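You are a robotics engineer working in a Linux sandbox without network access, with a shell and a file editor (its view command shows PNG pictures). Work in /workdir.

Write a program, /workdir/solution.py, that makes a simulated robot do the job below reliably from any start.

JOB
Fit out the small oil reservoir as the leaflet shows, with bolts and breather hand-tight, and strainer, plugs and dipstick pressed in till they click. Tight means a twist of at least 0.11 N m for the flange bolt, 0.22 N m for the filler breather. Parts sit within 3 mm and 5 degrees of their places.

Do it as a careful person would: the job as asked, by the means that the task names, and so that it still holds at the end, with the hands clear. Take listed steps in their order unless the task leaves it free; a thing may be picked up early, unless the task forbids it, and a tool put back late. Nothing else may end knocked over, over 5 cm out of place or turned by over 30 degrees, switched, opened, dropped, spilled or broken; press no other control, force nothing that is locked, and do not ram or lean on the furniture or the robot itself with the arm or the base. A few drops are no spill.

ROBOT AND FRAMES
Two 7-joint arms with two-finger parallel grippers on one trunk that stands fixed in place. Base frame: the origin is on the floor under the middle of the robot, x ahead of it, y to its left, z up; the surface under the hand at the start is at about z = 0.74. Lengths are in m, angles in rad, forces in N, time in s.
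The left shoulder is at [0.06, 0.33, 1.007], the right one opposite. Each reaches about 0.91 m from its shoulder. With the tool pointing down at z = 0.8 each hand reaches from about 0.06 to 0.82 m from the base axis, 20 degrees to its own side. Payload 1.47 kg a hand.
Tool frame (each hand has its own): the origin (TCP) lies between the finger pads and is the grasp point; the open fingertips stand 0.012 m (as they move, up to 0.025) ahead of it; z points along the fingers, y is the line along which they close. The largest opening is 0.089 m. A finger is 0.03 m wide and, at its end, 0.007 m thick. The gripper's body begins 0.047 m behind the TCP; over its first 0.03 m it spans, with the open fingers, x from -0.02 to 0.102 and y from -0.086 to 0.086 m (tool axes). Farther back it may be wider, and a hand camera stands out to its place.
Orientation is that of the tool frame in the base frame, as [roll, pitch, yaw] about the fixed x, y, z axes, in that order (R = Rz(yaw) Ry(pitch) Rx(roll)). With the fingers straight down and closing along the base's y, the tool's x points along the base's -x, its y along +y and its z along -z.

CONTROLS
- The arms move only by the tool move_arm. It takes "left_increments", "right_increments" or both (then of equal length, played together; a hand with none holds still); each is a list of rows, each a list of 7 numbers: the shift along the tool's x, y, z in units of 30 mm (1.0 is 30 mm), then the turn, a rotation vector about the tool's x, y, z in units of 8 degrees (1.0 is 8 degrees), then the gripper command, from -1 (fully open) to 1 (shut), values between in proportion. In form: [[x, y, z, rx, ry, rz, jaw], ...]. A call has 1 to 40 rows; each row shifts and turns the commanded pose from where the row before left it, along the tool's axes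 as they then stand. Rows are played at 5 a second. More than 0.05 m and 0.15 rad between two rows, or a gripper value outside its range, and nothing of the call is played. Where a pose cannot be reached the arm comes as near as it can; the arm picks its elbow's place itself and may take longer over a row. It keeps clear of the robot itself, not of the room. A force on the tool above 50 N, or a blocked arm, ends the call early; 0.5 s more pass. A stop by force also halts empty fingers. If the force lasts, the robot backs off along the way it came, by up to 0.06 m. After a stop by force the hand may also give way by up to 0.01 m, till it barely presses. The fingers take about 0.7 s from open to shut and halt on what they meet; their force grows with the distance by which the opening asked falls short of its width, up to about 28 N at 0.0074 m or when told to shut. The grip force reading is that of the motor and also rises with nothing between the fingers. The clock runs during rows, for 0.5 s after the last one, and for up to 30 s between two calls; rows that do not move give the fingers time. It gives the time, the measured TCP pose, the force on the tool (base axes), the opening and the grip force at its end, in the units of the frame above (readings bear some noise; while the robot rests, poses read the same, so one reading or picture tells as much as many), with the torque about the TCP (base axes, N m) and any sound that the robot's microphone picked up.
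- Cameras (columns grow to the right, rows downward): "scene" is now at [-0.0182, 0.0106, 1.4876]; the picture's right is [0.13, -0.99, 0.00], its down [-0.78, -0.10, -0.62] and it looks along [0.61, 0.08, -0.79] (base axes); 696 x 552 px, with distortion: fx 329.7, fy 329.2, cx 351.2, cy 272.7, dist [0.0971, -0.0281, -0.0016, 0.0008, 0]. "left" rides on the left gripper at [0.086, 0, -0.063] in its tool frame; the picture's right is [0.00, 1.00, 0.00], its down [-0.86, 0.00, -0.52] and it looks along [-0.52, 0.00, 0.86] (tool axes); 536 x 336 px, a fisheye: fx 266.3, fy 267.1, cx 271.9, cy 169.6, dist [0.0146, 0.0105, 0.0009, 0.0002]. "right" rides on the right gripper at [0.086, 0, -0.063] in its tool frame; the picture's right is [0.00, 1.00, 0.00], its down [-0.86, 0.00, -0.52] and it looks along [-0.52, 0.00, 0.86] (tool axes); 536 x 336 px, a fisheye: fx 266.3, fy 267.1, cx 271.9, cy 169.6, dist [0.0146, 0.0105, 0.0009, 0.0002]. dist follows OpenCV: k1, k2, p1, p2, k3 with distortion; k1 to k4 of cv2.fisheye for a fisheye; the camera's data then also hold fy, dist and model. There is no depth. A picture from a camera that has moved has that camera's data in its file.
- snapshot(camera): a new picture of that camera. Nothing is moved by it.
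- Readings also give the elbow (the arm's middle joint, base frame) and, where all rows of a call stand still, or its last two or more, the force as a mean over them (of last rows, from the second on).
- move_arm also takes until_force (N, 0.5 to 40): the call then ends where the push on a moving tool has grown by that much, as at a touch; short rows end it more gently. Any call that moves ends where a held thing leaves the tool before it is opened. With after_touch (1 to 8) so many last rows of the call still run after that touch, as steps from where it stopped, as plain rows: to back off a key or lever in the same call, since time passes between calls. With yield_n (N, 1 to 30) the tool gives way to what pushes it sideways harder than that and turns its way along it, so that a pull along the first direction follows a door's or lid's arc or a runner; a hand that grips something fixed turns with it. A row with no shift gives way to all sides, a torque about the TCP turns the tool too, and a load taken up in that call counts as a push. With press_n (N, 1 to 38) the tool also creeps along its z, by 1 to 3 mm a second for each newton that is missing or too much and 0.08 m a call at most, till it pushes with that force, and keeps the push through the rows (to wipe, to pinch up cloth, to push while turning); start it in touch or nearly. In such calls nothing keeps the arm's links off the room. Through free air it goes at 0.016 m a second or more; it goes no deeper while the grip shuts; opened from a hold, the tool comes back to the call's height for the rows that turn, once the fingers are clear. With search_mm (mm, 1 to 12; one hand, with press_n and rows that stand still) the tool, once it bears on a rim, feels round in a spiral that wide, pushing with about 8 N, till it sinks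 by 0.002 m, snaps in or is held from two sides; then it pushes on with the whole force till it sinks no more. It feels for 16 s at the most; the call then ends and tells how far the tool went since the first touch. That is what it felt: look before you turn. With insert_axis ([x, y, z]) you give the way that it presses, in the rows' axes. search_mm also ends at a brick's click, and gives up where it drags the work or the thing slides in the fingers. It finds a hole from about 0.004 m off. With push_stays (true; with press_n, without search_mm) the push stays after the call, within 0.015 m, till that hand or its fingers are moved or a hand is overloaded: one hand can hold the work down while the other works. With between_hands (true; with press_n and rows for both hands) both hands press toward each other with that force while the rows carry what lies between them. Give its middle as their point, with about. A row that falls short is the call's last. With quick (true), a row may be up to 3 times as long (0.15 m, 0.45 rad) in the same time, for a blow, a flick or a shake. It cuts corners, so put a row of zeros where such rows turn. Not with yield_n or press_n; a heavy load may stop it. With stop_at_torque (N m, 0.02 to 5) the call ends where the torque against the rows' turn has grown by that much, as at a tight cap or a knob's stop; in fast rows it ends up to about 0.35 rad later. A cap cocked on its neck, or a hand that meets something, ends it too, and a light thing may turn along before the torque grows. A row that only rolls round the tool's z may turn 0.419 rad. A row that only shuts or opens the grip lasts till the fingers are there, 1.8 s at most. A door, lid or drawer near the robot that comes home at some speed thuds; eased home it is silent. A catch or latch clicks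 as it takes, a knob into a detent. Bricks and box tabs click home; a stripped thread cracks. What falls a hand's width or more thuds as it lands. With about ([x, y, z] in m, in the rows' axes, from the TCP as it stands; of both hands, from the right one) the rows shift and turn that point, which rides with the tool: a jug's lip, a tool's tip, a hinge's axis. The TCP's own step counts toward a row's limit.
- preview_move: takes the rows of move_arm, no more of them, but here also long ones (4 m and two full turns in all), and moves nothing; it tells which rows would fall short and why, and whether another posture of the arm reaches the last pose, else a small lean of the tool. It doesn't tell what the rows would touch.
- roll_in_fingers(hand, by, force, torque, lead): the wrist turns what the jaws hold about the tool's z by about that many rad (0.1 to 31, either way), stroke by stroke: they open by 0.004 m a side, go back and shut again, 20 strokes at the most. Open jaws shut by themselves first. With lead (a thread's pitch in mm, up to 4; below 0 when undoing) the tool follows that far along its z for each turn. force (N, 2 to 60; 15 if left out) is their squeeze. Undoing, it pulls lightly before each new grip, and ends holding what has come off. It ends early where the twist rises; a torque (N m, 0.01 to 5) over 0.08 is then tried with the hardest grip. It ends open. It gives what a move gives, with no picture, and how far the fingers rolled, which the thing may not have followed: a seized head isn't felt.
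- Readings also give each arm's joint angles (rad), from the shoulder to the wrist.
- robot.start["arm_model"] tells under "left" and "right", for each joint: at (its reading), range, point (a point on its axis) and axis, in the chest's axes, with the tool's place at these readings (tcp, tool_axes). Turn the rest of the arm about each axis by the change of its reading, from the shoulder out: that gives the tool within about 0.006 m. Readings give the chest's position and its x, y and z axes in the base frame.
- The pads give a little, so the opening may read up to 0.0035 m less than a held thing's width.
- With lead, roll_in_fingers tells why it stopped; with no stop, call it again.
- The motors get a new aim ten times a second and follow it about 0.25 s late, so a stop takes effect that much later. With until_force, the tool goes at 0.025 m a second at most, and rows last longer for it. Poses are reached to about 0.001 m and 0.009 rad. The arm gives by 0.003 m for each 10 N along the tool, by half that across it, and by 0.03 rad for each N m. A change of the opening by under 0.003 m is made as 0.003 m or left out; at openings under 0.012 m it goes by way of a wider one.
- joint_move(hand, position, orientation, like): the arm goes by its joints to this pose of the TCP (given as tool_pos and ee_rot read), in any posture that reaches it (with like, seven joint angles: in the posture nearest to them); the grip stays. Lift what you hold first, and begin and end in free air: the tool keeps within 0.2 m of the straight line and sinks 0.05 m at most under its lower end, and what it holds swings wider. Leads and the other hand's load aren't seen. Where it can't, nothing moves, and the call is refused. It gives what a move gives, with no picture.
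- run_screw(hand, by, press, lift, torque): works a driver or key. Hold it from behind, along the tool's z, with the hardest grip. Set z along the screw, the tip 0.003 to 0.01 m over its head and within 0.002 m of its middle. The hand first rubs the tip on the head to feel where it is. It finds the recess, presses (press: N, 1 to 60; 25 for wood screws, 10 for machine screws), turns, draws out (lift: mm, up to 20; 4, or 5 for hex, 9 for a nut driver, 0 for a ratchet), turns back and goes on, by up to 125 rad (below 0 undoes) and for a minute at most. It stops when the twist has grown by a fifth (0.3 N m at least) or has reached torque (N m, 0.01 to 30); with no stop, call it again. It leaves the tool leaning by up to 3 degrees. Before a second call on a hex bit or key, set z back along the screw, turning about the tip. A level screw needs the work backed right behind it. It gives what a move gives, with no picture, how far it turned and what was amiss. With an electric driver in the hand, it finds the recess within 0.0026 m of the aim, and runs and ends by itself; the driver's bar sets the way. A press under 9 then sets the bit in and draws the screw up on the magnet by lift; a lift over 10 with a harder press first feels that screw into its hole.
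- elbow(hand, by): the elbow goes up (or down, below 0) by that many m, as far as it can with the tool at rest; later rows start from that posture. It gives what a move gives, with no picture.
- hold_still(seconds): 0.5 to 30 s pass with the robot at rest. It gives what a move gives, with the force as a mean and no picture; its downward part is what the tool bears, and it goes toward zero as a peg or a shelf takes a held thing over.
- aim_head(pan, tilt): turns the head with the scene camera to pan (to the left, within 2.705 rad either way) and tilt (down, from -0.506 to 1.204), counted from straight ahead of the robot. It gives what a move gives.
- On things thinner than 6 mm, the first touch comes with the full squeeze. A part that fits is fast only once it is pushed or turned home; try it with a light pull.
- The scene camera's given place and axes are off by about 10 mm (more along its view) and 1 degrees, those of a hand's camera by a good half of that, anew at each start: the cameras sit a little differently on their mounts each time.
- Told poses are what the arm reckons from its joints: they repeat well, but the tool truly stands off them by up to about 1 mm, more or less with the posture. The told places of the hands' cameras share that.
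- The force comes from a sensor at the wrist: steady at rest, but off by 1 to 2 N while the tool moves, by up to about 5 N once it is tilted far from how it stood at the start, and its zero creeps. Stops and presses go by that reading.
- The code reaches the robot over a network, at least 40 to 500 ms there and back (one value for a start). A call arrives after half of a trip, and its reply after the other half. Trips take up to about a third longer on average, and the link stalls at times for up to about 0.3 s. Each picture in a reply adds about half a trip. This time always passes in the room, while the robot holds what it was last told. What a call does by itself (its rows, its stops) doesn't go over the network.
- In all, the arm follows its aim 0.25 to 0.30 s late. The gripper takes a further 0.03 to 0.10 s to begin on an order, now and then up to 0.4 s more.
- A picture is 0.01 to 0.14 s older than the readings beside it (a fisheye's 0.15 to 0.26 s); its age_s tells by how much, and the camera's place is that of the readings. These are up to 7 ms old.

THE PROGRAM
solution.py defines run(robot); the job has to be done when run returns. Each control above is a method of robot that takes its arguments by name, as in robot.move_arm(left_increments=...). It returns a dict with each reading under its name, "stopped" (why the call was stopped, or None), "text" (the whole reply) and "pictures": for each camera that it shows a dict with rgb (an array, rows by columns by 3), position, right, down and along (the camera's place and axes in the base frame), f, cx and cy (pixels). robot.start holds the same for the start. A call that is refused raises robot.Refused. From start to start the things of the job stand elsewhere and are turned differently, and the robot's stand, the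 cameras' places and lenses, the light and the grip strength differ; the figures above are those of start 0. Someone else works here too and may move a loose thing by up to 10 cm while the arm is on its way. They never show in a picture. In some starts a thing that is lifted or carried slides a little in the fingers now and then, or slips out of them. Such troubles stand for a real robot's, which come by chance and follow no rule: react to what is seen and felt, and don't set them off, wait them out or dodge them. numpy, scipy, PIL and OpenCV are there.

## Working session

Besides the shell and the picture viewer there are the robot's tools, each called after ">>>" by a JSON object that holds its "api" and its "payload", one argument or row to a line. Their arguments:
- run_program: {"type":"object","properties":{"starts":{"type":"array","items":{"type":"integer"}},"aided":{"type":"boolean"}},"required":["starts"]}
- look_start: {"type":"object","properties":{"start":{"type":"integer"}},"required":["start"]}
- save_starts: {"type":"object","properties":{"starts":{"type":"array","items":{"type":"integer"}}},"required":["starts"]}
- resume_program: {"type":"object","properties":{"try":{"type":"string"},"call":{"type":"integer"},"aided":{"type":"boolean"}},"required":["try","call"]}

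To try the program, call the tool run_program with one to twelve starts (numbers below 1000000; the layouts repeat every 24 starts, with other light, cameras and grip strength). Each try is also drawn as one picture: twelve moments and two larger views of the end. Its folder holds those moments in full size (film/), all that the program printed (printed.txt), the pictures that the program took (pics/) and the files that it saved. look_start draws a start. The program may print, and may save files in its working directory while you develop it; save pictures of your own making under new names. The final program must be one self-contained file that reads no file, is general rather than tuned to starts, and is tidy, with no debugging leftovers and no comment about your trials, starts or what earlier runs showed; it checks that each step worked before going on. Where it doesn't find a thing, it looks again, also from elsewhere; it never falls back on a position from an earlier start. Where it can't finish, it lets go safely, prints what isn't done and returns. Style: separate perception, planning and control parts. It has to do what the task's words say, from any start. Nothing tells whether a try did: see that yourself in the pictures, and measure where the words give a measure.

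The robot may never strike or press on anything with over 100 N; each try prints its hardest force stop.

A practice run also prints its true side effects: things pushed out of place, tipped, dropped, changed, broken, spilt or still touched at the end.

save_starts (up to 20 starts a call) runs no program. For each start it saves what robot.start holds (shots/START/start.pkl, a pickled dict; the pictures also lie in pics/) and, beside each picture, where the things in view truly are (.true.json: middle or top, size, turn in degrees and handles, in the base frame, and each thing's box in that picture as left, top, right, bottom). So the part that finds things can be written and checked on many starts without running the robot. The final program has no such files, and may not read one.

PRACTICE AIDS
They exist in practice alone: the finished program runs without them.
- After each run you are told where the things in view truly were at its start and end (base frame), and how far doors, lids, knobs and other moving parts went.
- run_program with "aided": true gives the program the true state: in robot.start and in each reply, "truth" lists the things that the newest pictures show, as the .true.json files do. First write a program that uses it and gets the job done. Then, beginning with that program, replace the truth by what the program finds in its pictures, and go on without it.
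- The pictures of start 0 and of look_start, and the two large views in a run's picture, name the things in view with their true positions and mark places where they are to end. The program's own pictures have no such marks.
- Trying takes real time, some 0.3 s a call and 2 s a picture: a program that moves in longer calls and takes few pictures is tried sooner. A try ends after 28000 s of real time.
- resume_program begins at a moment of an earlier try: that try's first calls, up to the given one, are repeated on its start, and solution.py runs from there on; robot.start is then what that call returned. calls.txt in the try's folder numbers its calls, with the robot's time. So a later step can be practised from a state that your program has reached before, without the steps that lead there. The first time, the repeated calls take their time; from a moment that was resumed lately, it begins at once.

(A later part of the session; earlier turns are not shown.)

View /workdir/tmp/a.png

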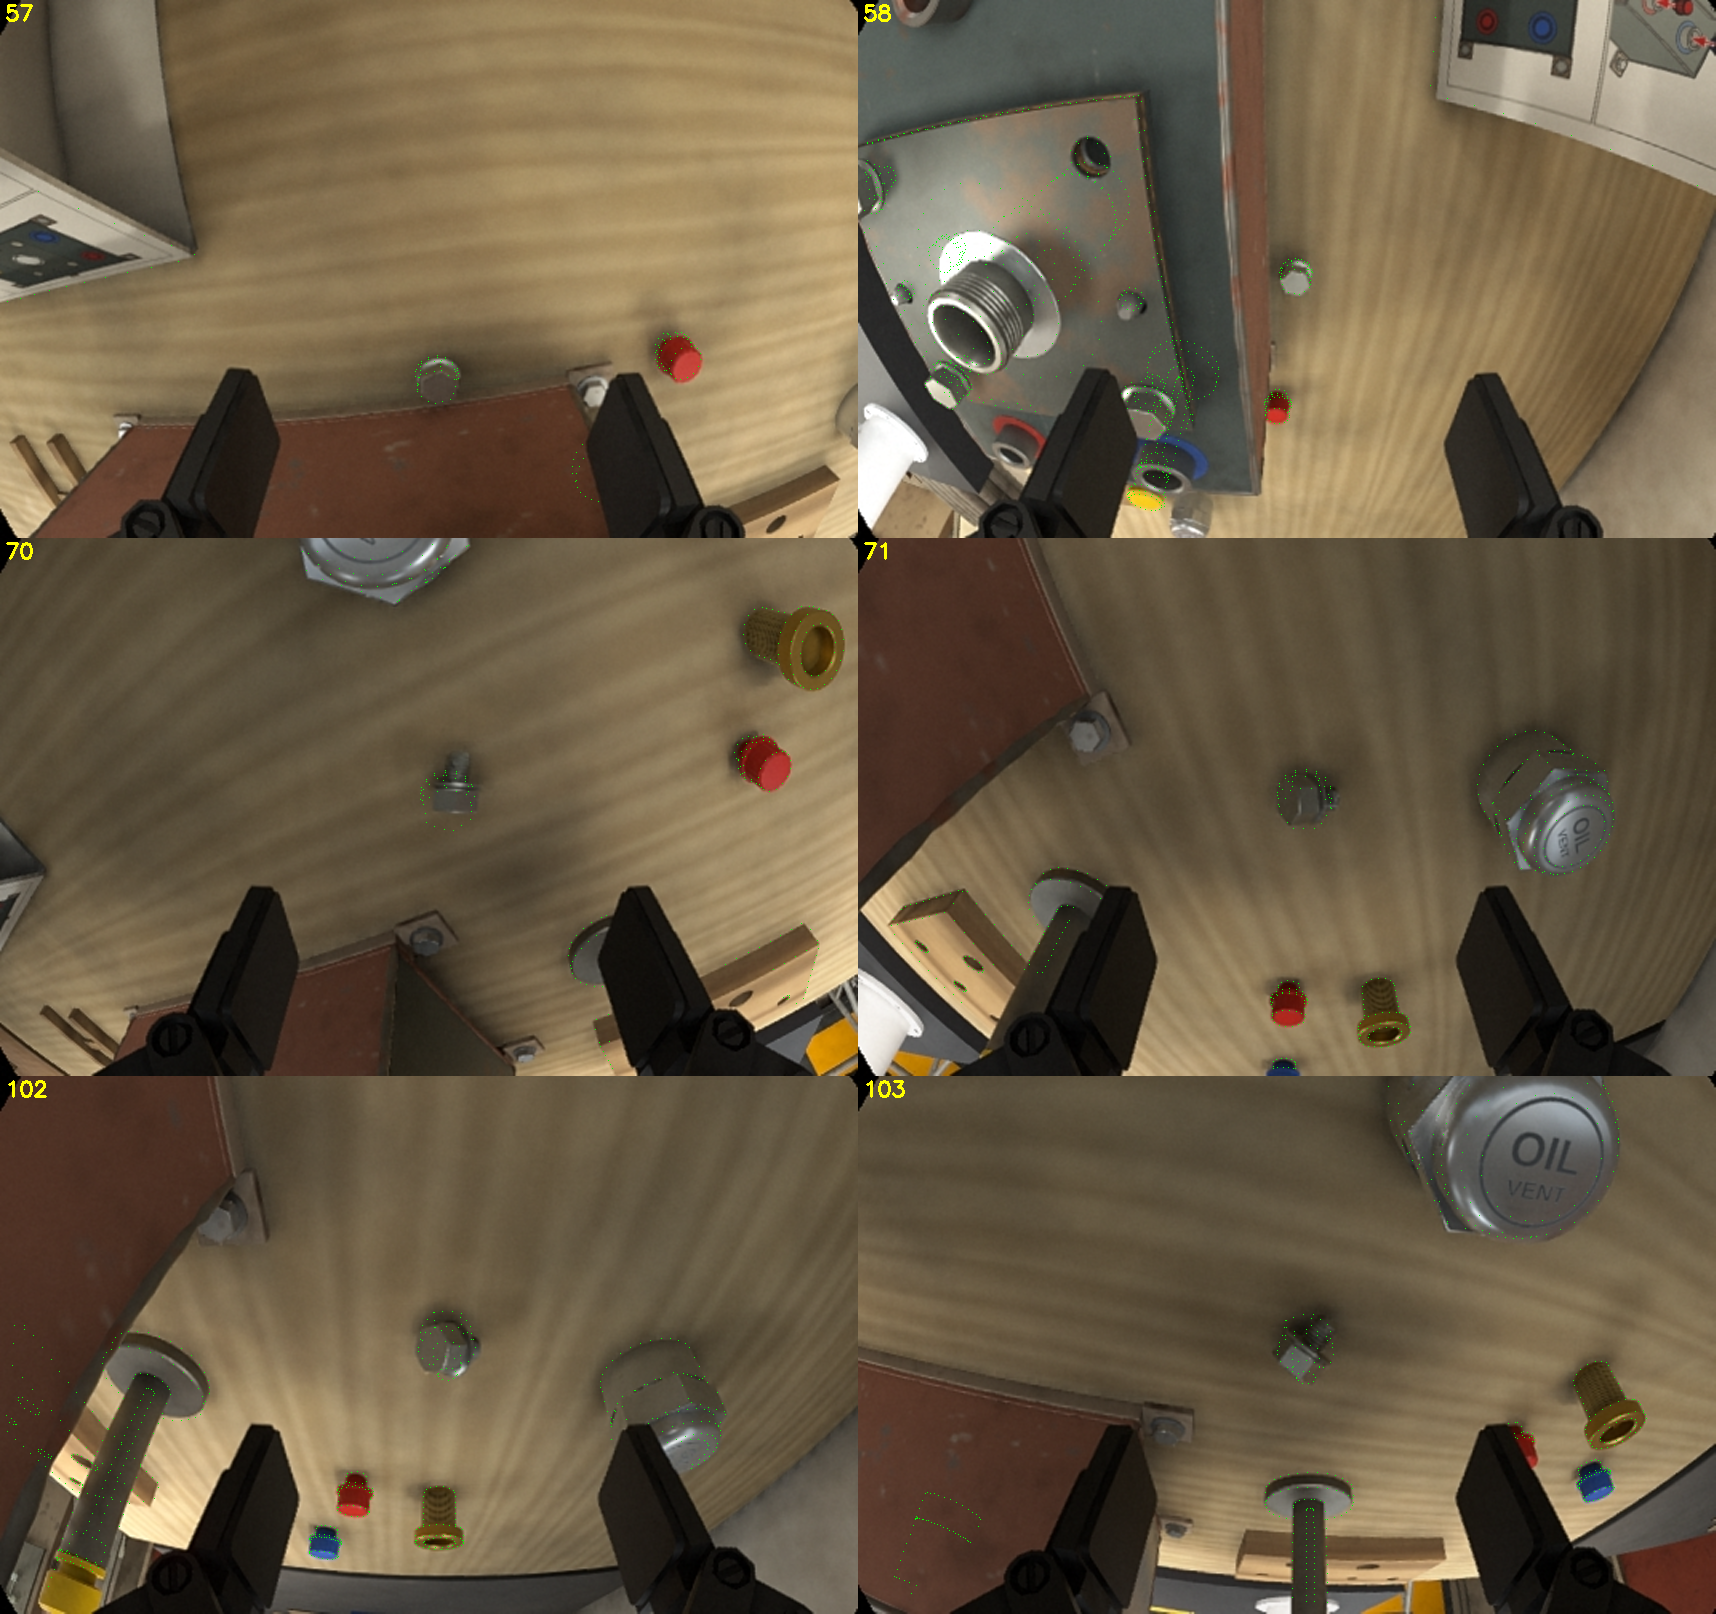

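```bash
cd /workdir && ls && wc -l src/*.py && cat src/g_control.py
```

```text
alltruth.txt
dev
pics
runs
shots
solution.py
src
src_v1
src_v2
src_v3
start0
tmp
   234 src/a_geometry.py
   227 src/b_shapes.py
   236 src/c_perception.py
   309 src/d_finding.py
   183 src/e_planning.py
   414 src/f_grasping.py
   183 src/g_control.py
   438 src/h_job.py
  2224 total

# ======================================================================================
# Control
# ======================================================================================

class Hand:
    """One arm with its gripper, wrist sensor and camera."""

    def __init__(self, link, name):
        self.link, self.name, self.arm = link, name, Arm(name, link.reading)
        self.jaw = -1.0
        self.mount = np.zeros(6)        # the camera's mounting error
        self.bench_tint = (0, 0)        # the bench's colour to this camera
        self.tank = None                # where this hand finds the reservoir
        self.thing = self.grasp = None  # what it holds, and how
        self.home = np.r_[self.arm.shoulder[:2] + [0.2, 0.22 * self.arm.side], 1.1, self.arm.side * 48 * DEG, 0]

    def read(self, key):
        return np.array(self.link.reading[f"{self.name}_{key}"])

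    @property
    def tool(self):
        return Frame(self.read("tool_pos"), Rotation.from_euler("xyz", self.read("ee_rot")).as_matrix())

    @property
    def gap(self):
        return float(self.read("finger_gap"))

    @property
    def pose(self):
        """The tool's pose, its heading counted the way round that the wrist has really turned."""
        pose = pose_of(self.tool)
        swing, wrist = self.arm.swing(pose), -self.arm.sense * self.read("joint angles")[6]
        if abs(swing) > 100 * DEG and abs(wrist) > 1:
            swing = wrist + wrap(swing - wrist)
        pose[3] = self.arm.outward(pose) + swing
        return pose

    @property
    def parked(self):
        return self.miss(self.home) < 0.01

    @property
    def cloud(self):
        hand = hand_cloud(round(self.gap / MM))
        return np.vstack([hand, self.grasp.load]) if self.thing else hand

    def play(self, rows, **options):
        """Play rows of shifts (m) and turns (rad) in tool axes."""
        rows = [[*(row[:3] / 0.03).tolist(), *(row[3:] / (8 * DEG)).tolist(), self.jaw] for row in np.array(rows, float)]
        for first in range(0, len(rows), 40):
            reply = self.link.call("move_arm", **{f"{self.name}_increments": rows[first:first + 40]}, **options)
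            if reply["stopped"]:
                break
        if self.thing and self.gap < 1.5 * MM:
            raise Trouble(f"the {self.let_go().kind.name} has slipped out of the fingers")
        return reply

    def follow(self, poses, step=0.045, swing=0.14, **options):
        """Go through these poses, starting and ending gently, by at most `step` and `swing` a row."""
        poses = np.vstack([self.pose, poses])
        poses[:, 3] = np.unwrap(poses[:, 3])
        change = np.diff(poses, axis=0)
        effort = np.r_[0, np.cumsum(1e-9 + np.maximum(np.linalg.norm(change[:, :3], axis=1) / step,
                                                      np.linalg.norm(change[:, 3:], axis=1) / swing))]
        pace = np.ones(int(np.ceil(effort[-1] + 0.5)))
        if len(pace) > 2:
            pace = np.r_[0.35, 0.75, pace[2:], 0.75, 0.35]
        marks = np.cumsum(pace) * effort[-1] / pace.sum()
        frames = [self.tool, *map(tool_frame, np.array([np.interp(marks, effort, column) for column in poses.T]).T)]
        steps = [a.inverse() @ b for a, b in zip(frames, frames[1:])]
        return self.play([*(np.r_[s.at, rotvec_of(s.axes)] for s in steps), np.zeros(6)], **options)

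    def miss(self, pose):
        """How far the fingers are from where this pose puts them."""
        probes = np.array([[0, 0, 0.02], [0.03, 0, 0.02]])
        return np.linalg.norm(self.tool.out(probes) - tool_frame(pose).out(probes), axis=1).max()

    def glide(self, poses, **options):
        """Follow the poses through free air, and make sure of arriving."""
        poses = np.atleast_2d(poses)
        if self.thing:
            options = {"step": 0.03, "swing": 0.12, **options}
        reply = self.follow(poses, **options)
        if reply["stopped"] or self.miss(poses[-1]) > 8 * MM:
            raise Trouble(f"the {self.name} arm did not get there: {reply['stopped'] or 'it fell short'}")

    def settle(self, pose):
        for _ in range(3):
            if self.miss(pose) < 0.8 * MM:
                break
            self.glide(pose)

    def travel(self, goal, terrain):
        """Rise, cross over the terrain and come down at the goal."""
        route = plan_route(self.arm, terrain, self.pose, goal, self.cloud)
        if route[0, 2] > self.pose[2] + 2 * MM:
            self.glide(route[0])
        self.glide(route)
        if route[-1, 2] > goal[2] + 1 * MM:
            self.glide(goal)

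    def let_go(self):
        """Take the held thing to be left where it is now, and return it."""
        thing, self.thing = self.thing, None
        thing.frame = self.tool @ self.grasp.held
        return thing

    def open(self, gap):
        self.jaw = float(np.clip(1 - 2 * gap / OPENING, -1, 1))
        return self.play([np.zeros(6)])

    def shut(self):
        self.jaw = 1.0
        return self.play([np.zeros(6)])

    def grip(self, grip):
        """Shut the jaws. Tells whether what they hold is as wide as this grip."""
        self.shut()
        return grip.width - grip.give < self.gap < grip.widest + 1.5 * MM

    def touch(self, pose, force=3):
        """Go slowly toward this pose until something bears. Tells whether it did."""
        return bool(self.follow([pose], step=3 * MM, until_force=force)["stopped"])

    def push_down(self, force, rows, **options):
        down = (self.tool.axes.T @ -UP).tolist()
        self.play([np.zeros(6)] * rows, press_n=force, insert_axis=down, **options)

    def ease_off(self):
        self.push_down(2, 8, yield_n=1)

    def feel_in(self):
        """Feel round for the hole that the held part has missed."""
        self.push_down(8, 3, search_mm=4)
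        self.ease_off()

    def press_home(self):
        """Push down harder and harder, giving way sideways, until something clicks."""
        for force in (15, 22, 28, 33, 38):
            if not self.link.clicked:
                self.push_down(force, 8, yield_n=1)
        self.ease_off()

    def swivel(self, point, angle, lead=0, pace=0.14, **options):
        """Turn about the plumb line through this point, rising by `lead` for each turn."""
        count, tool = int(abs(angle) / pace) + 1, self.tool
        step = Frame(point + UP * lead * angle / count / (2 * np.pi), about_z(angle / count)) @ Frame(-point)
        step = tool.inverse() @ step @ tool
        return self.play([np.r_[step.at, rotvec_of(step.axes)]] * count + [np.zeros(6)], **options)

    def twist(self, point):
        """The torque on the tool about the plumb line through this point."""
        return (self.read("torque") + np.cross(self.tool.at - point, self.read("wrist_force")))[2]

    def unwind(self, pose):
        """Go by the joints to this pose in free air, with the elbow up and the wrist unwound."""
        orientation = Rotation.from_matrix(tool_axes(pose)).as_euler("xyz")
        self.link.call("joint_move", hand=self.name, position=pose[:3].tolist(), orientation=orientation.tolist(),
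                       like=self.arm.solve(pose[None])[0][0].tolist())

    def look(self):
        picture = self.link.call("snapshot", camera=self.name)["pictures"][self.name]
        return View(picture, self.tool, self.gap, self.mount, self.bench_tint)


class Link:
    """The robot, with its latest readings."""

    def __init__(self, robot):
        self.robot, self.reading = robot, robot.start
        self.clicked = False        # whether a click has been heard since this was last cleared

    def call(self, control, **arguments):
        try:
            reply = getattr(self.robot, control)(**arguments)
        except self.robot.Refused as refusal:
            raise Trouble(f"{control} was refused: {refusal}") from refusal
        self.clicked |= any(word in str(reply.get("heard")) for word in ("snap", "click"))
        if "clock" in reply:
            self.reading = reply
        return reply
```

```bash
cd /workdir && cat src/h_job.py
```

```text
# ======================================================================================
# The job
# ======================================================================================

BENCH = 0.74
# Spots to look at, from the reservoir's middle, to see all of the bench.
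SURVEY = np.array([(-0.17, 0.1), (-0.12, 0.4), (0.08, 0.35), (0.17, 0.1),
                   (-0.17, -0.1), (-0.12, -0.4), (0.15, -0.38), (0.18, -0.15)])


class Fitter:
    """Does the leaflet's steps: looks, plans one trip of a part, makes it, checks it, and so on."""

    def __init__(self, robot):
        self.link = Link(robot)
        self.hands = [Hand(self.link, name) for name in ("left", "right")]
        self.arms = [hand.arm for hand in self.hands]
        self.scene = None
        self.searches = 0

    # ---- Hands

    def hand_of(self, arm):
        return self.hands[self.arms.index(arm)]

    def park(self, hand):
        if not hand.parked:
            hand.travel(hand.home, terrain_of(self.scene, wary=True))
            with suppress(Trouble):
                hand.unwind(hand.home)

    def use(self, arm):
        """The hand of this arm, with its elbow up and the other hand out of its way."""
        for hand in self.hands:
            if hand.arm is not arm or abs(hand.read("joint angles")[2]) > 1.2:
                self.park(hand)
        return self.hand_of(arm)

    def nearest_hand(self, point):
        return self.use(min(self.hands, key=lambda hand: hand.arm.distance(point) + 0.12 * hand.parked).arm)

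    def release(self, hand):
        """Open the jaws a little and lift them off. Returns what they held."""
        thing = hand.thing and hand.let_go()
        hand.open(hand.gap + 0.011)
        hand.glide(raised(hand.pose, 0.05) if abs(hand.pose[4]) < 1 else backed(hand.pose, 0.05), step=0.02)
        return thing

    def recover(self):
        """Put down whatever is held and bring both hands to their parking places."""
        for hand in sorted(self.hands, key=lambda hand: bool(hand.thing)):
            if hand.thing:
                with suppress(Trouble):
                    self.set_down(hand)
            if not hand.parked:
                try:
                    self.release(hand)
                    self.park(hand)
                except Trouble:
                    with suppress(Trouble):
                        hand.follow([raised(hand.pose, 0.1)], step=0.02)
                        hand.unwind(hand.home)

    # ---- Looking

    def look_at(self, hand, point, count, distance, slant, terrain, sightlines, earlier=()):
        """Views of this point from different sides, also from those of the `earlier` views."""
        views = []
        for _ in range(count):
            pose = plan_view(hand.arm, terrain, hand.pose, point, distance, slant,
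                             [view.camera.at for view in (*earlier, *views)], sightlines)
            if pose is not None:
                hand.travel(pose, terrain)
                views.append(hand.look())
        return views

    def get_bearings(self):
        for hand in self.hands:
            hand.unwind(hand.home)
        for pan, tilt in ((0, 0.85), (0.25, 0.75), (-0.25, 0.95)):
            self.link.call("aim_head", pan=pan, tilt=tilt)
            rough, match = find_tank(View(self.link.call("snapshot", camera="scene")["pictures"]["scene"]), BENCH)
            if match > 0.5:
                break
        else:
            raise Trouble("the reservoir is not in sight")
        self.scene = Scene(rough)
        for hand in self.hands:
            self.calibrate(self.use(hand.arm), rough)
        self.search(self.scene.things)

    def calibrate(self, hand, rough):
        """Find how the hand's camera sits, and where the reservoir is for this hand, by sight and by touch."""
        terrain, views, eyes, hand.tank = terrain_of(self.scene, wary=True), [], [], rough
        while len(views) < 4:
            pose = plan_view(hand.arm, terrain, hand.pose, hand.tank.at, 0.19, 25 * DEG, eyes[-3:])
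            if pose is None or len(eyes) > 9:
                raise Trouble(f"the {hand.name} camera does not show the reservoir clearly")
            hand.travel(pose, terrain)
            view = hand.look()
            eyes.append(view.camera.at)
            view.tank, share = tank_in_view(view, hand.tank, 0.01 if views else 0.04)
            if share > 0.55:
                views.append(view)
                hand.mount, hand.tank = calibrate(views, rough, 2 * MM)
        self.scene.tank = hand.tank
        tap = plan_tap(hand.arm, terrain_of(self.scene, wary=True), hand.tank.out(grid([-0.03, 0.03], [-0.05, 0.05], [0])))
        over = tap and self.tap(hand, tap.pose, 0.012, terrain)
        if over is not None:
            hand.mount, hand.tank = calibrate(views, hand.tank.moved(UP * over), 0.4 * MM)
        for view in views:
            view.mount(hand.mount)
        self.scene.tank, hand.bench_tint = hand.tank, bench_tint(views, hand.tank)

    def tap(self, hand, pose, margin, terrain):
        """How far over this pose the shut fingertips meet something; None if they meet nothing."""
        hand.shut()
        hand.travel(raised(pose, margin), terrain)
        hand.settle(raised(pose, margin))
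        over = hand.pose[2] - pose[2] if hand.touch(raised(pose, -0.008)) else None
        hand.glide(raised(hand.pose, 0.04))
        return over

    def search(self, wanted):
        """Look for lost things round their last places, then for the wanted ones all over the bench."""
        scene = self.scene
        for thing in scene.lost():
            if thing.frame is not None and not thing.known:
                scene.find(self.survey(np.r_[thing.frame.at[:2], scene.z + 0.01], 3, 20 * DEG))
        for last_chance in (False, False, True):
            if all(thing.known for thing in wanted):
                break
            if last_chance:
                scene.mistakes.clear()
            shift = level(2.4 * self.searches) * 0.05 * bool(self.searches)
            slant, self.searches = (8 + 12 * (self.searches % 3)) * DEG, self.searches + 1
            spots = scene.tank.out(np.c_[SURVEY, np.full(len(SURVEY), 0.01 - BENCH_BELOW_FLANGE)] + shift)
            scene.find([view for spot, on_right in zip(spots, SURVEY[:, 1] < 0)
                        for view in self.survey(spot, 1, slant, self.arms[int(on_right != last_chance)])])

    def survey(self, point, count, slant, arm=None):
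        hand = self.use(arm) if arm else self.nearest_hand(point)
        hand.open(OPENING)
        return self.look_at(hand, point, count, 0.31, slant, terrain_of(self.scene, wary=True),
                            Terrain(self.scene.z, [(TANK, self.scene.tank)]))

    def inspect(self, hand, thing):
        """Measure a loose part from close by, and make sure that its neighbours are where they were."""
        scene, kind = self.scene, thing.kind
        hand.open(OPENING)
        views = self.look_at(hand, thing.frame.out(kind.anchor), 2, 0.2 if kind.radius > 0.05 else 0.16,
                             (35, 22, 45)[(thing.setbacks - 1) % 3] * DEG, terrain_of(scene), terrain_of(scene, thing))
        moved = scene.notice_changes(views, thing)
        if not views or not scene.measure(thing, views):
            raise Trouble(f"the {kind.name} is not where it was")
        if moved:
            self.search([])
        return views

    def find_on_seat(self, thing, seat):
        """Look whether the part sits on this seat; from two more sides before denying it."""
        scene, views = self.scene, []
        point = scene.tank.out(seat.home + seat.kind.anchor)
        hand = self.nearest_hand(point)
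        hand.open(OPENING)
        for count in (1, 2):
            views += self.look_at(hand, point, count, 0.2 if seat.kind.radius > 0.05 else 0.16, 40 * DEG,
                                  terrain_of(scene, wary=not thing.known), terrain_of(scene, thing), views)
            if views and scene.find_on_seat(thing, seat, views, hand.tank):
                return True
        return False

    # ---- Bringing a part

    def pick(self, hand, thing, move, views):
        scene, kind, grasp = self.scene, thing.kind, move.grasp
        hand.open(OPENING)
        hand.travel(raised(move.pose, 0.05), terrain_of(scene))
        view = hand.look()
        thing.frame = refine(kind, [view, *views], thing.frame, scene.solids(thing))
        if sighting(kind, [view], thing.frame, scene.solids(thing)).score < Scene.GONE or scene.notice_changes([view], thing):
            raise Trouble(f"something has moved round the {kind.name}")
        pose = np.r_[move.pose[:3] + thing.frame.at - tool_frame(move.pose).out(grasp.held.at), move.pose[3:]]
        hand.open(grasp.grip.width + move.slack)
        if hand.touch(pose, force=4) and hand.miss(pose) > 2.5 * MM:
            thing.failed += (pose[3],)
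            raise Trouble(f"the fingers met something on their way to the {kind.name}")
        hand.settle(pose)
        held = hand.tool.inverse() @ thing.frame
        if not hand.grip(grasp.grip):
            thing.failed += (pose[3],)
            if hand.gap < 3 * MM:
                scene.distrust(thing)
            raise Trouble(f"the fingers did not shut on the {kind.name} as they should")
        hand.grasp = replace(grasp, held=Frame(held.at - [0, held.out(grasp.grip.middle)[1], 0], grasp.held.axes))
        hand.thing, thing.known = thing, False

    def check_grasp(self, hand):
        """Correct the grasp by what the hand's camera shows, and return that view."""
        view, grasp = hand.look(), hand.grasp
        held, share = fit_in_hand(grasp.kind, view, grasp.held, self.scene.solids())
        note('in hand', grasp.kind.name, (held.at - grasp.held.at) * 1e3, rotvec_of(held.axes @ grasp.held.axes.T) / DEG, share, truth=(grasp.kind, view.tool @ held))
        if share < 0.2:
            raise Trouble(f"the {grasp.kind.name} has shifted in the fingers")
        hand.grasp = replace(grasp, held=held)
        return view

    def hand_over(self, giver, taker, handover):
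        terrain, taken = terrain_of(self.scene), handover.grasp
        taker.open(taken.grip.width + 0.02)
        taker.travel(backed(handover.taking, APPROACH), terrain)
        giver.travel(backed(handover.giving, APPROACH), terrain)
        giver.glide(handover.giving)
        part = giver.tool @ giver.grasp.held
        taker.glide(backed(taking_pose(part, taken, handover.taking[3]), 0.04))
        views = [taker.look(), giver.look()]
        seen, share = fit_offered(taken.kind, views, part, [screen for view in views for screen in view.fingers])
        note('offered', (seen.at - part.at) * 1e3, share, truth=(taken.kind, seen))
        if share < 0.2:
            raise Trouble(f"the {taken.kind.name} has shifted in the fingers")
        pose = taking_pose(seen, taken, handover.taking[3])
        if taker.touch(pose, force=4):
            raise Trouble("the fingers met something at the handover")
        taker.settle(pose)
        held = taker.tool.inverse() @ seen
        if not taker.grip(taken.grip):
            raise Trouble("the second hand did not get hold of the part")
        taker.thing, taker.grasp = giver.let_go(), replace(taken, held=Frame(held.at * [1, 0, 1], taken.held.axes))
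        giver.open(giver.gap + 0.02)
        taker.glide(backed(pose, APPROACH))
        giver.glide(backed(handover.giving, APPROACH))
        self.park(giver)

    def put(self, hand, move, seat):
        """Bring the held part onto its seat, press it in if it is to click, and let go."""
        scene, tank, heading = self.scene, hand.tank, move.pose[3]
        hand.travel(raised(move.pose, seat.clear + 0.012), terrain_of(scene))
        for attempt in range(4):
            view, grasp = self.check_grasp(hand), hand.grasp
            tank = scene.sight_seat([view], tank, seat, [(seat.kind.shape, view.tool @ grasp.held)])
            note('seat', (tank.out(seat.home) - hand.tank.out(seat.home)) * 1e3, tank.yaw, hand.tank.yaw)
            if seat.keyed:
                heading += wrap(tank.yaw - grasp.spin - heading, np.pi)
            pose = grasp.poses(tank.out(seat.home), heading)[0]
            if self.insert(hand, seat, pose, feel=attempt > 0):
                break
            hand.glide(raised(hand.pose, max(seat.clear + 0.012 - self.height(hand, seat), 0.005)), step=0.01)
        else:
            raise Trouble(f"the {seat.kind.name} does not go in")
        note('put', (hand.pose - pose)[:3] * 1e3)
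        thing = hand.let_go()
        scene.record(thing, Frame(tank.out(seat.home), about_z(heading + grasp.spin)))
        thing.seat, thing.turned, thing.done = seat, 0, seat.clicks
        self.release(hand)

    def insert(self, hand, seat, pose, feel):
        """Lower the held part toward the pose that holds it home, feeling for the hole if told to.

        Tells whether it went in: with a click, or so that it holds against a light pull, if it is to.
        """
        hand.settle(raised(pose, seat.clear + 0.004))
        self.link.clicked = False
        hand.touch(raised(pose, seat.bears - 0.004))
        note('touch', (hand.pose - pose)[:3] * 1e3)
        entered = self.has_entered(hand, seat)
        if feel and not entered:
            hand.feel_in()
            note('felt', (hand.pose - pose)[:3] * 1e3)
            entered = self.has_entered(hand, seat)
        if not entered or not seat.clicks:
            return entered
        hand.press_home()
        return self.link.clicked or hand.touch(raised(hand.pose, 0.006))

    @staticmethod
    def height(hand, seat):
        """Of the held part over its home."""
        return (hand.tool.out(hand.grasp.held.at) - hand.tank.out(seat.home))[2]

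    def has_entered(self, hand, seat):
        """Whether the held part is down in its seat. If the hand stands too high, the part may have slid in it."""
        if self.height(hand, seat) > seat.bears + 3 * MM:
            self.check_grasp(hand)
        return self.height(hand, seat) <= seat.bears + 3 * MM

    def set_down(self, hand):
        """Leave the held part on a free spot of the bench."""
        terrain = terrain_of(self.scene)
        pose = plan_set_down(hand.arm, self.scene, terrain, hand.grasp)
        if pose is None:
            raise Trouble(f"there is no room to put the {hand.thing.kind.name} down")
        hand.travel(raised(pose, 0.02), terrain)
        hand.touch(raised(pose, -0.01))
        self.release(hand).known = True

    def look_for(self, seats):
        """Look for the lost parts of these seats: first on a seat over which one was lost, then on the bench."""
        scene = self.scene
        for seat in seats:
            for thing in scene.lost(seat.kind):
                over_it = thing.frame and np.hypot(*(scene.tank.into(thing.frame.at) - seat.home)[:2]) < 0.03
                if over_it and self.find_on_seat(thing, seat) and not seat.clicks:
                    thing.seat = seat
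        if lost := scene.lost(*(seat.kind for seat in seats)):
            self.search(lost)

    def advance(self, seats):
        """Make one trip of a part toward one of these seats."""
        scene = self.scene
        choices = pairings(self.arms, scene, seats)
        if not choices:
            raise Trouble(f"no {seats[0].kind.name} is in sight")
        thing, seat, arm = choices[0]
        thing.setbacks += 1
        views = self.inspect(self.use(arm), thing)
        plan = plan_trip(self.arms, scene, thing, seat)
        if plan is None:
            scene.distrust(thing)
            raise Trouble(f"no way to take the {thing.kind.name} was found")
        note('plan', thing.kind.name, plan.pick.arm.name, plan.pick.pose[4] / DEG, plan.pick.cost, bool(plan.handover), plan.seat is seat, plan.put.cost if plan.put else 'shift', truth=(thing.kind, thing.frame))
        hand = self.use(plan.pick.arm)
        self.pick(hand, thing, plan.pick, views)
        hand.glide(raised(hand.pose, 0.1 if thing.kind is DIPSTICK else 0.04), step=0.015)
        if plan.handover:
            giver, hand = hand, self.hand_of(plan.put.arm)
            self.hand_over(giver, hand, plan.handover)
        if plan.seat is seat:
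            self.put(hand, plan.put, seat)
        else:
            self.set_down(hand)
        thing.setbacks, thing.failed = 0, ()

    # ---- Making a part fast

    def finish(self, thing):
        """Make sure that a part is on its seat, and screw it in if that is to be done."""
        if not thing.turned and not self.find_on_seat(thing, thing.seat):
            thing.seat = None
            raise Trouble(f"the {thing.kind.name} does not sit on its seat")
        if thing.seat.tight:
            self.screw(thing)
        thing.done = True

    def screw(self, thing):
        scene, seat = self.scene, thing.seat
        terrain = terrain_of(scene, thing)
        ways = [way for hand in self.hands if (way := plan_strokes(hand.arm, terrain, hand.tank, seat))]
        if not ways:
            raise Trouble(f"neither hand can turn the {thing.kind.name}")
        way = min(ways, key=lambda way: way.cost + 0.3 * self.hand_of(way.arm).parked)
        hand, grasp = self.use(way.arm), way.grasp
        home = hand.tank.out(seat.home)
        note('strokes', way.arm.name, grasp.lean / DEG, grasp.held.at * 1e3, way.highest - way.lowest)

        def stroke_start():
            heading = way.highest - (way.highest - thing.frame.yaw) % (60 * DEG)
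            return raised(grasp.poses(home, heading)[0], max(seat.height(thing.turned), 0))

        hand.open(grasp.grip.width + 0.011)
        hand.travel(raised(stroke_start(), 0.03), terrain_of(scene))
        home = scene.sight_seat([hand.look()], hand.tank, seat).out(seat.home)
        if hand.touch(stroke_start(), force=4):
            raise Trouble(f"the fingers met something on their way to the {thing.kind.name}")
        while seat.height(thing.turned) > -2 * seat.lead:
            hand.settle(stroke_start())
            if self.stroke(hand, thing, grasp.grip, home, stroke_start()[3] - way.lowest):
                if seat.height(thing.turned) > 2 * MM:
                    raise Trouble(f"the {thing.kind.name} binds before it is down")
                self.release(hand)
                return
            hand.open(grasp.grip.width + 0.011)
            hand.swivel(home, (stroke_start()[3] - hand.pose[3] + 0.5) % (2 * np.pi) - 0.5, pace=0.28, quick=True)
        thing.seat = None
        raise Trouble(f"the {thing.kind.name} does not come tight")

    def stroke(self, hand, thing, grip, home, angle):
        """Grip the part and screw it in by this angle at most. Tells whether it came tight."""
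        seat, slack = thing.seat, hand.twist(home)
        if not hand.grip(grip):
            raise Trouble(f"the fingers did not shut on the {thing.kind.name} as they should")
        end, twists = thing.turned + angle, []
        while thing.turned < end - 0.05 or twists:
            before = hand.pose[3]
            if twists:
                hand.swivel(home, -0.02)
                twists.append(hand.twist(home) - slack)
            elif hand.swivel(home, -min(end - thing.turned, 4.5), seat.lead,
                             0.14 if seat.height(thing.turned) > seat.lead else 0.07, stop_at_torque=seat.tight)["stopped"]:
                twists = [0]
            thing.turned += wrap(before - hand.pose[3] - 2.3) + 2.3
            thing.frame = Frame(thing.frame.at, about_z(hand.pose[3]))
            note('stroke', thing.turned, twists[-1:] or 0, hand.gap * 1e3, hand.read('wrist_force'))
            if twists and max(twists) > (1.5 if len(twists) < 20 else 1.15) * seat.tight:
                return True
            if len(twists) > 25 or len(twists) > 10 and max(twists) < 0.4 * seat.tight:
                twists = []
        return False

    # ---- The steps

    def unfinished(self, seats):
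        return [seat for seat in seats if not any(thing.seat is seat and thing.done for thing in self.scene.things)]

    def waiting(self):
        return [thing for thing in self.scene.things if thing.seat and not thing.done]

    def do_step(self, seats):
        for _ in range(6 + 6 * len(seats)):
            try:
                if not self.waiting():
                    self.look_for(self.unfinished(seats))
                if not self.waiting():
                    self.advance(self.unfinished(seats))
                for thing in self.waiting():
                    self.finish(thing)
            except Trouble as trouble:
                print(f"Trying again: {trouble}.")
                self.recover()
            if not self.unfinished(seats):
                return
        raise Trouble("too many tries have failed")


def run(robot):
    fitter = Fitter(robot)
    try:
        fitter.get_bearings()
        for seats in LEAFLET_STEPS:
            fitter.do_step(seats)
    except Trouble as trouble:
        print(f"Giving up: {trouble}.")
    if fitter.scene:
        fitter.recover()
    seats = [seat for step in LEAFLET_STEPS for seat in step]
    undone = fitter.unfinished(seats) if fitter.scene else seats
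    print("Not fitted: " + ", ".join(seat.kind.name for seat in undone) + "." if undone else "All parts are fitted.")
```

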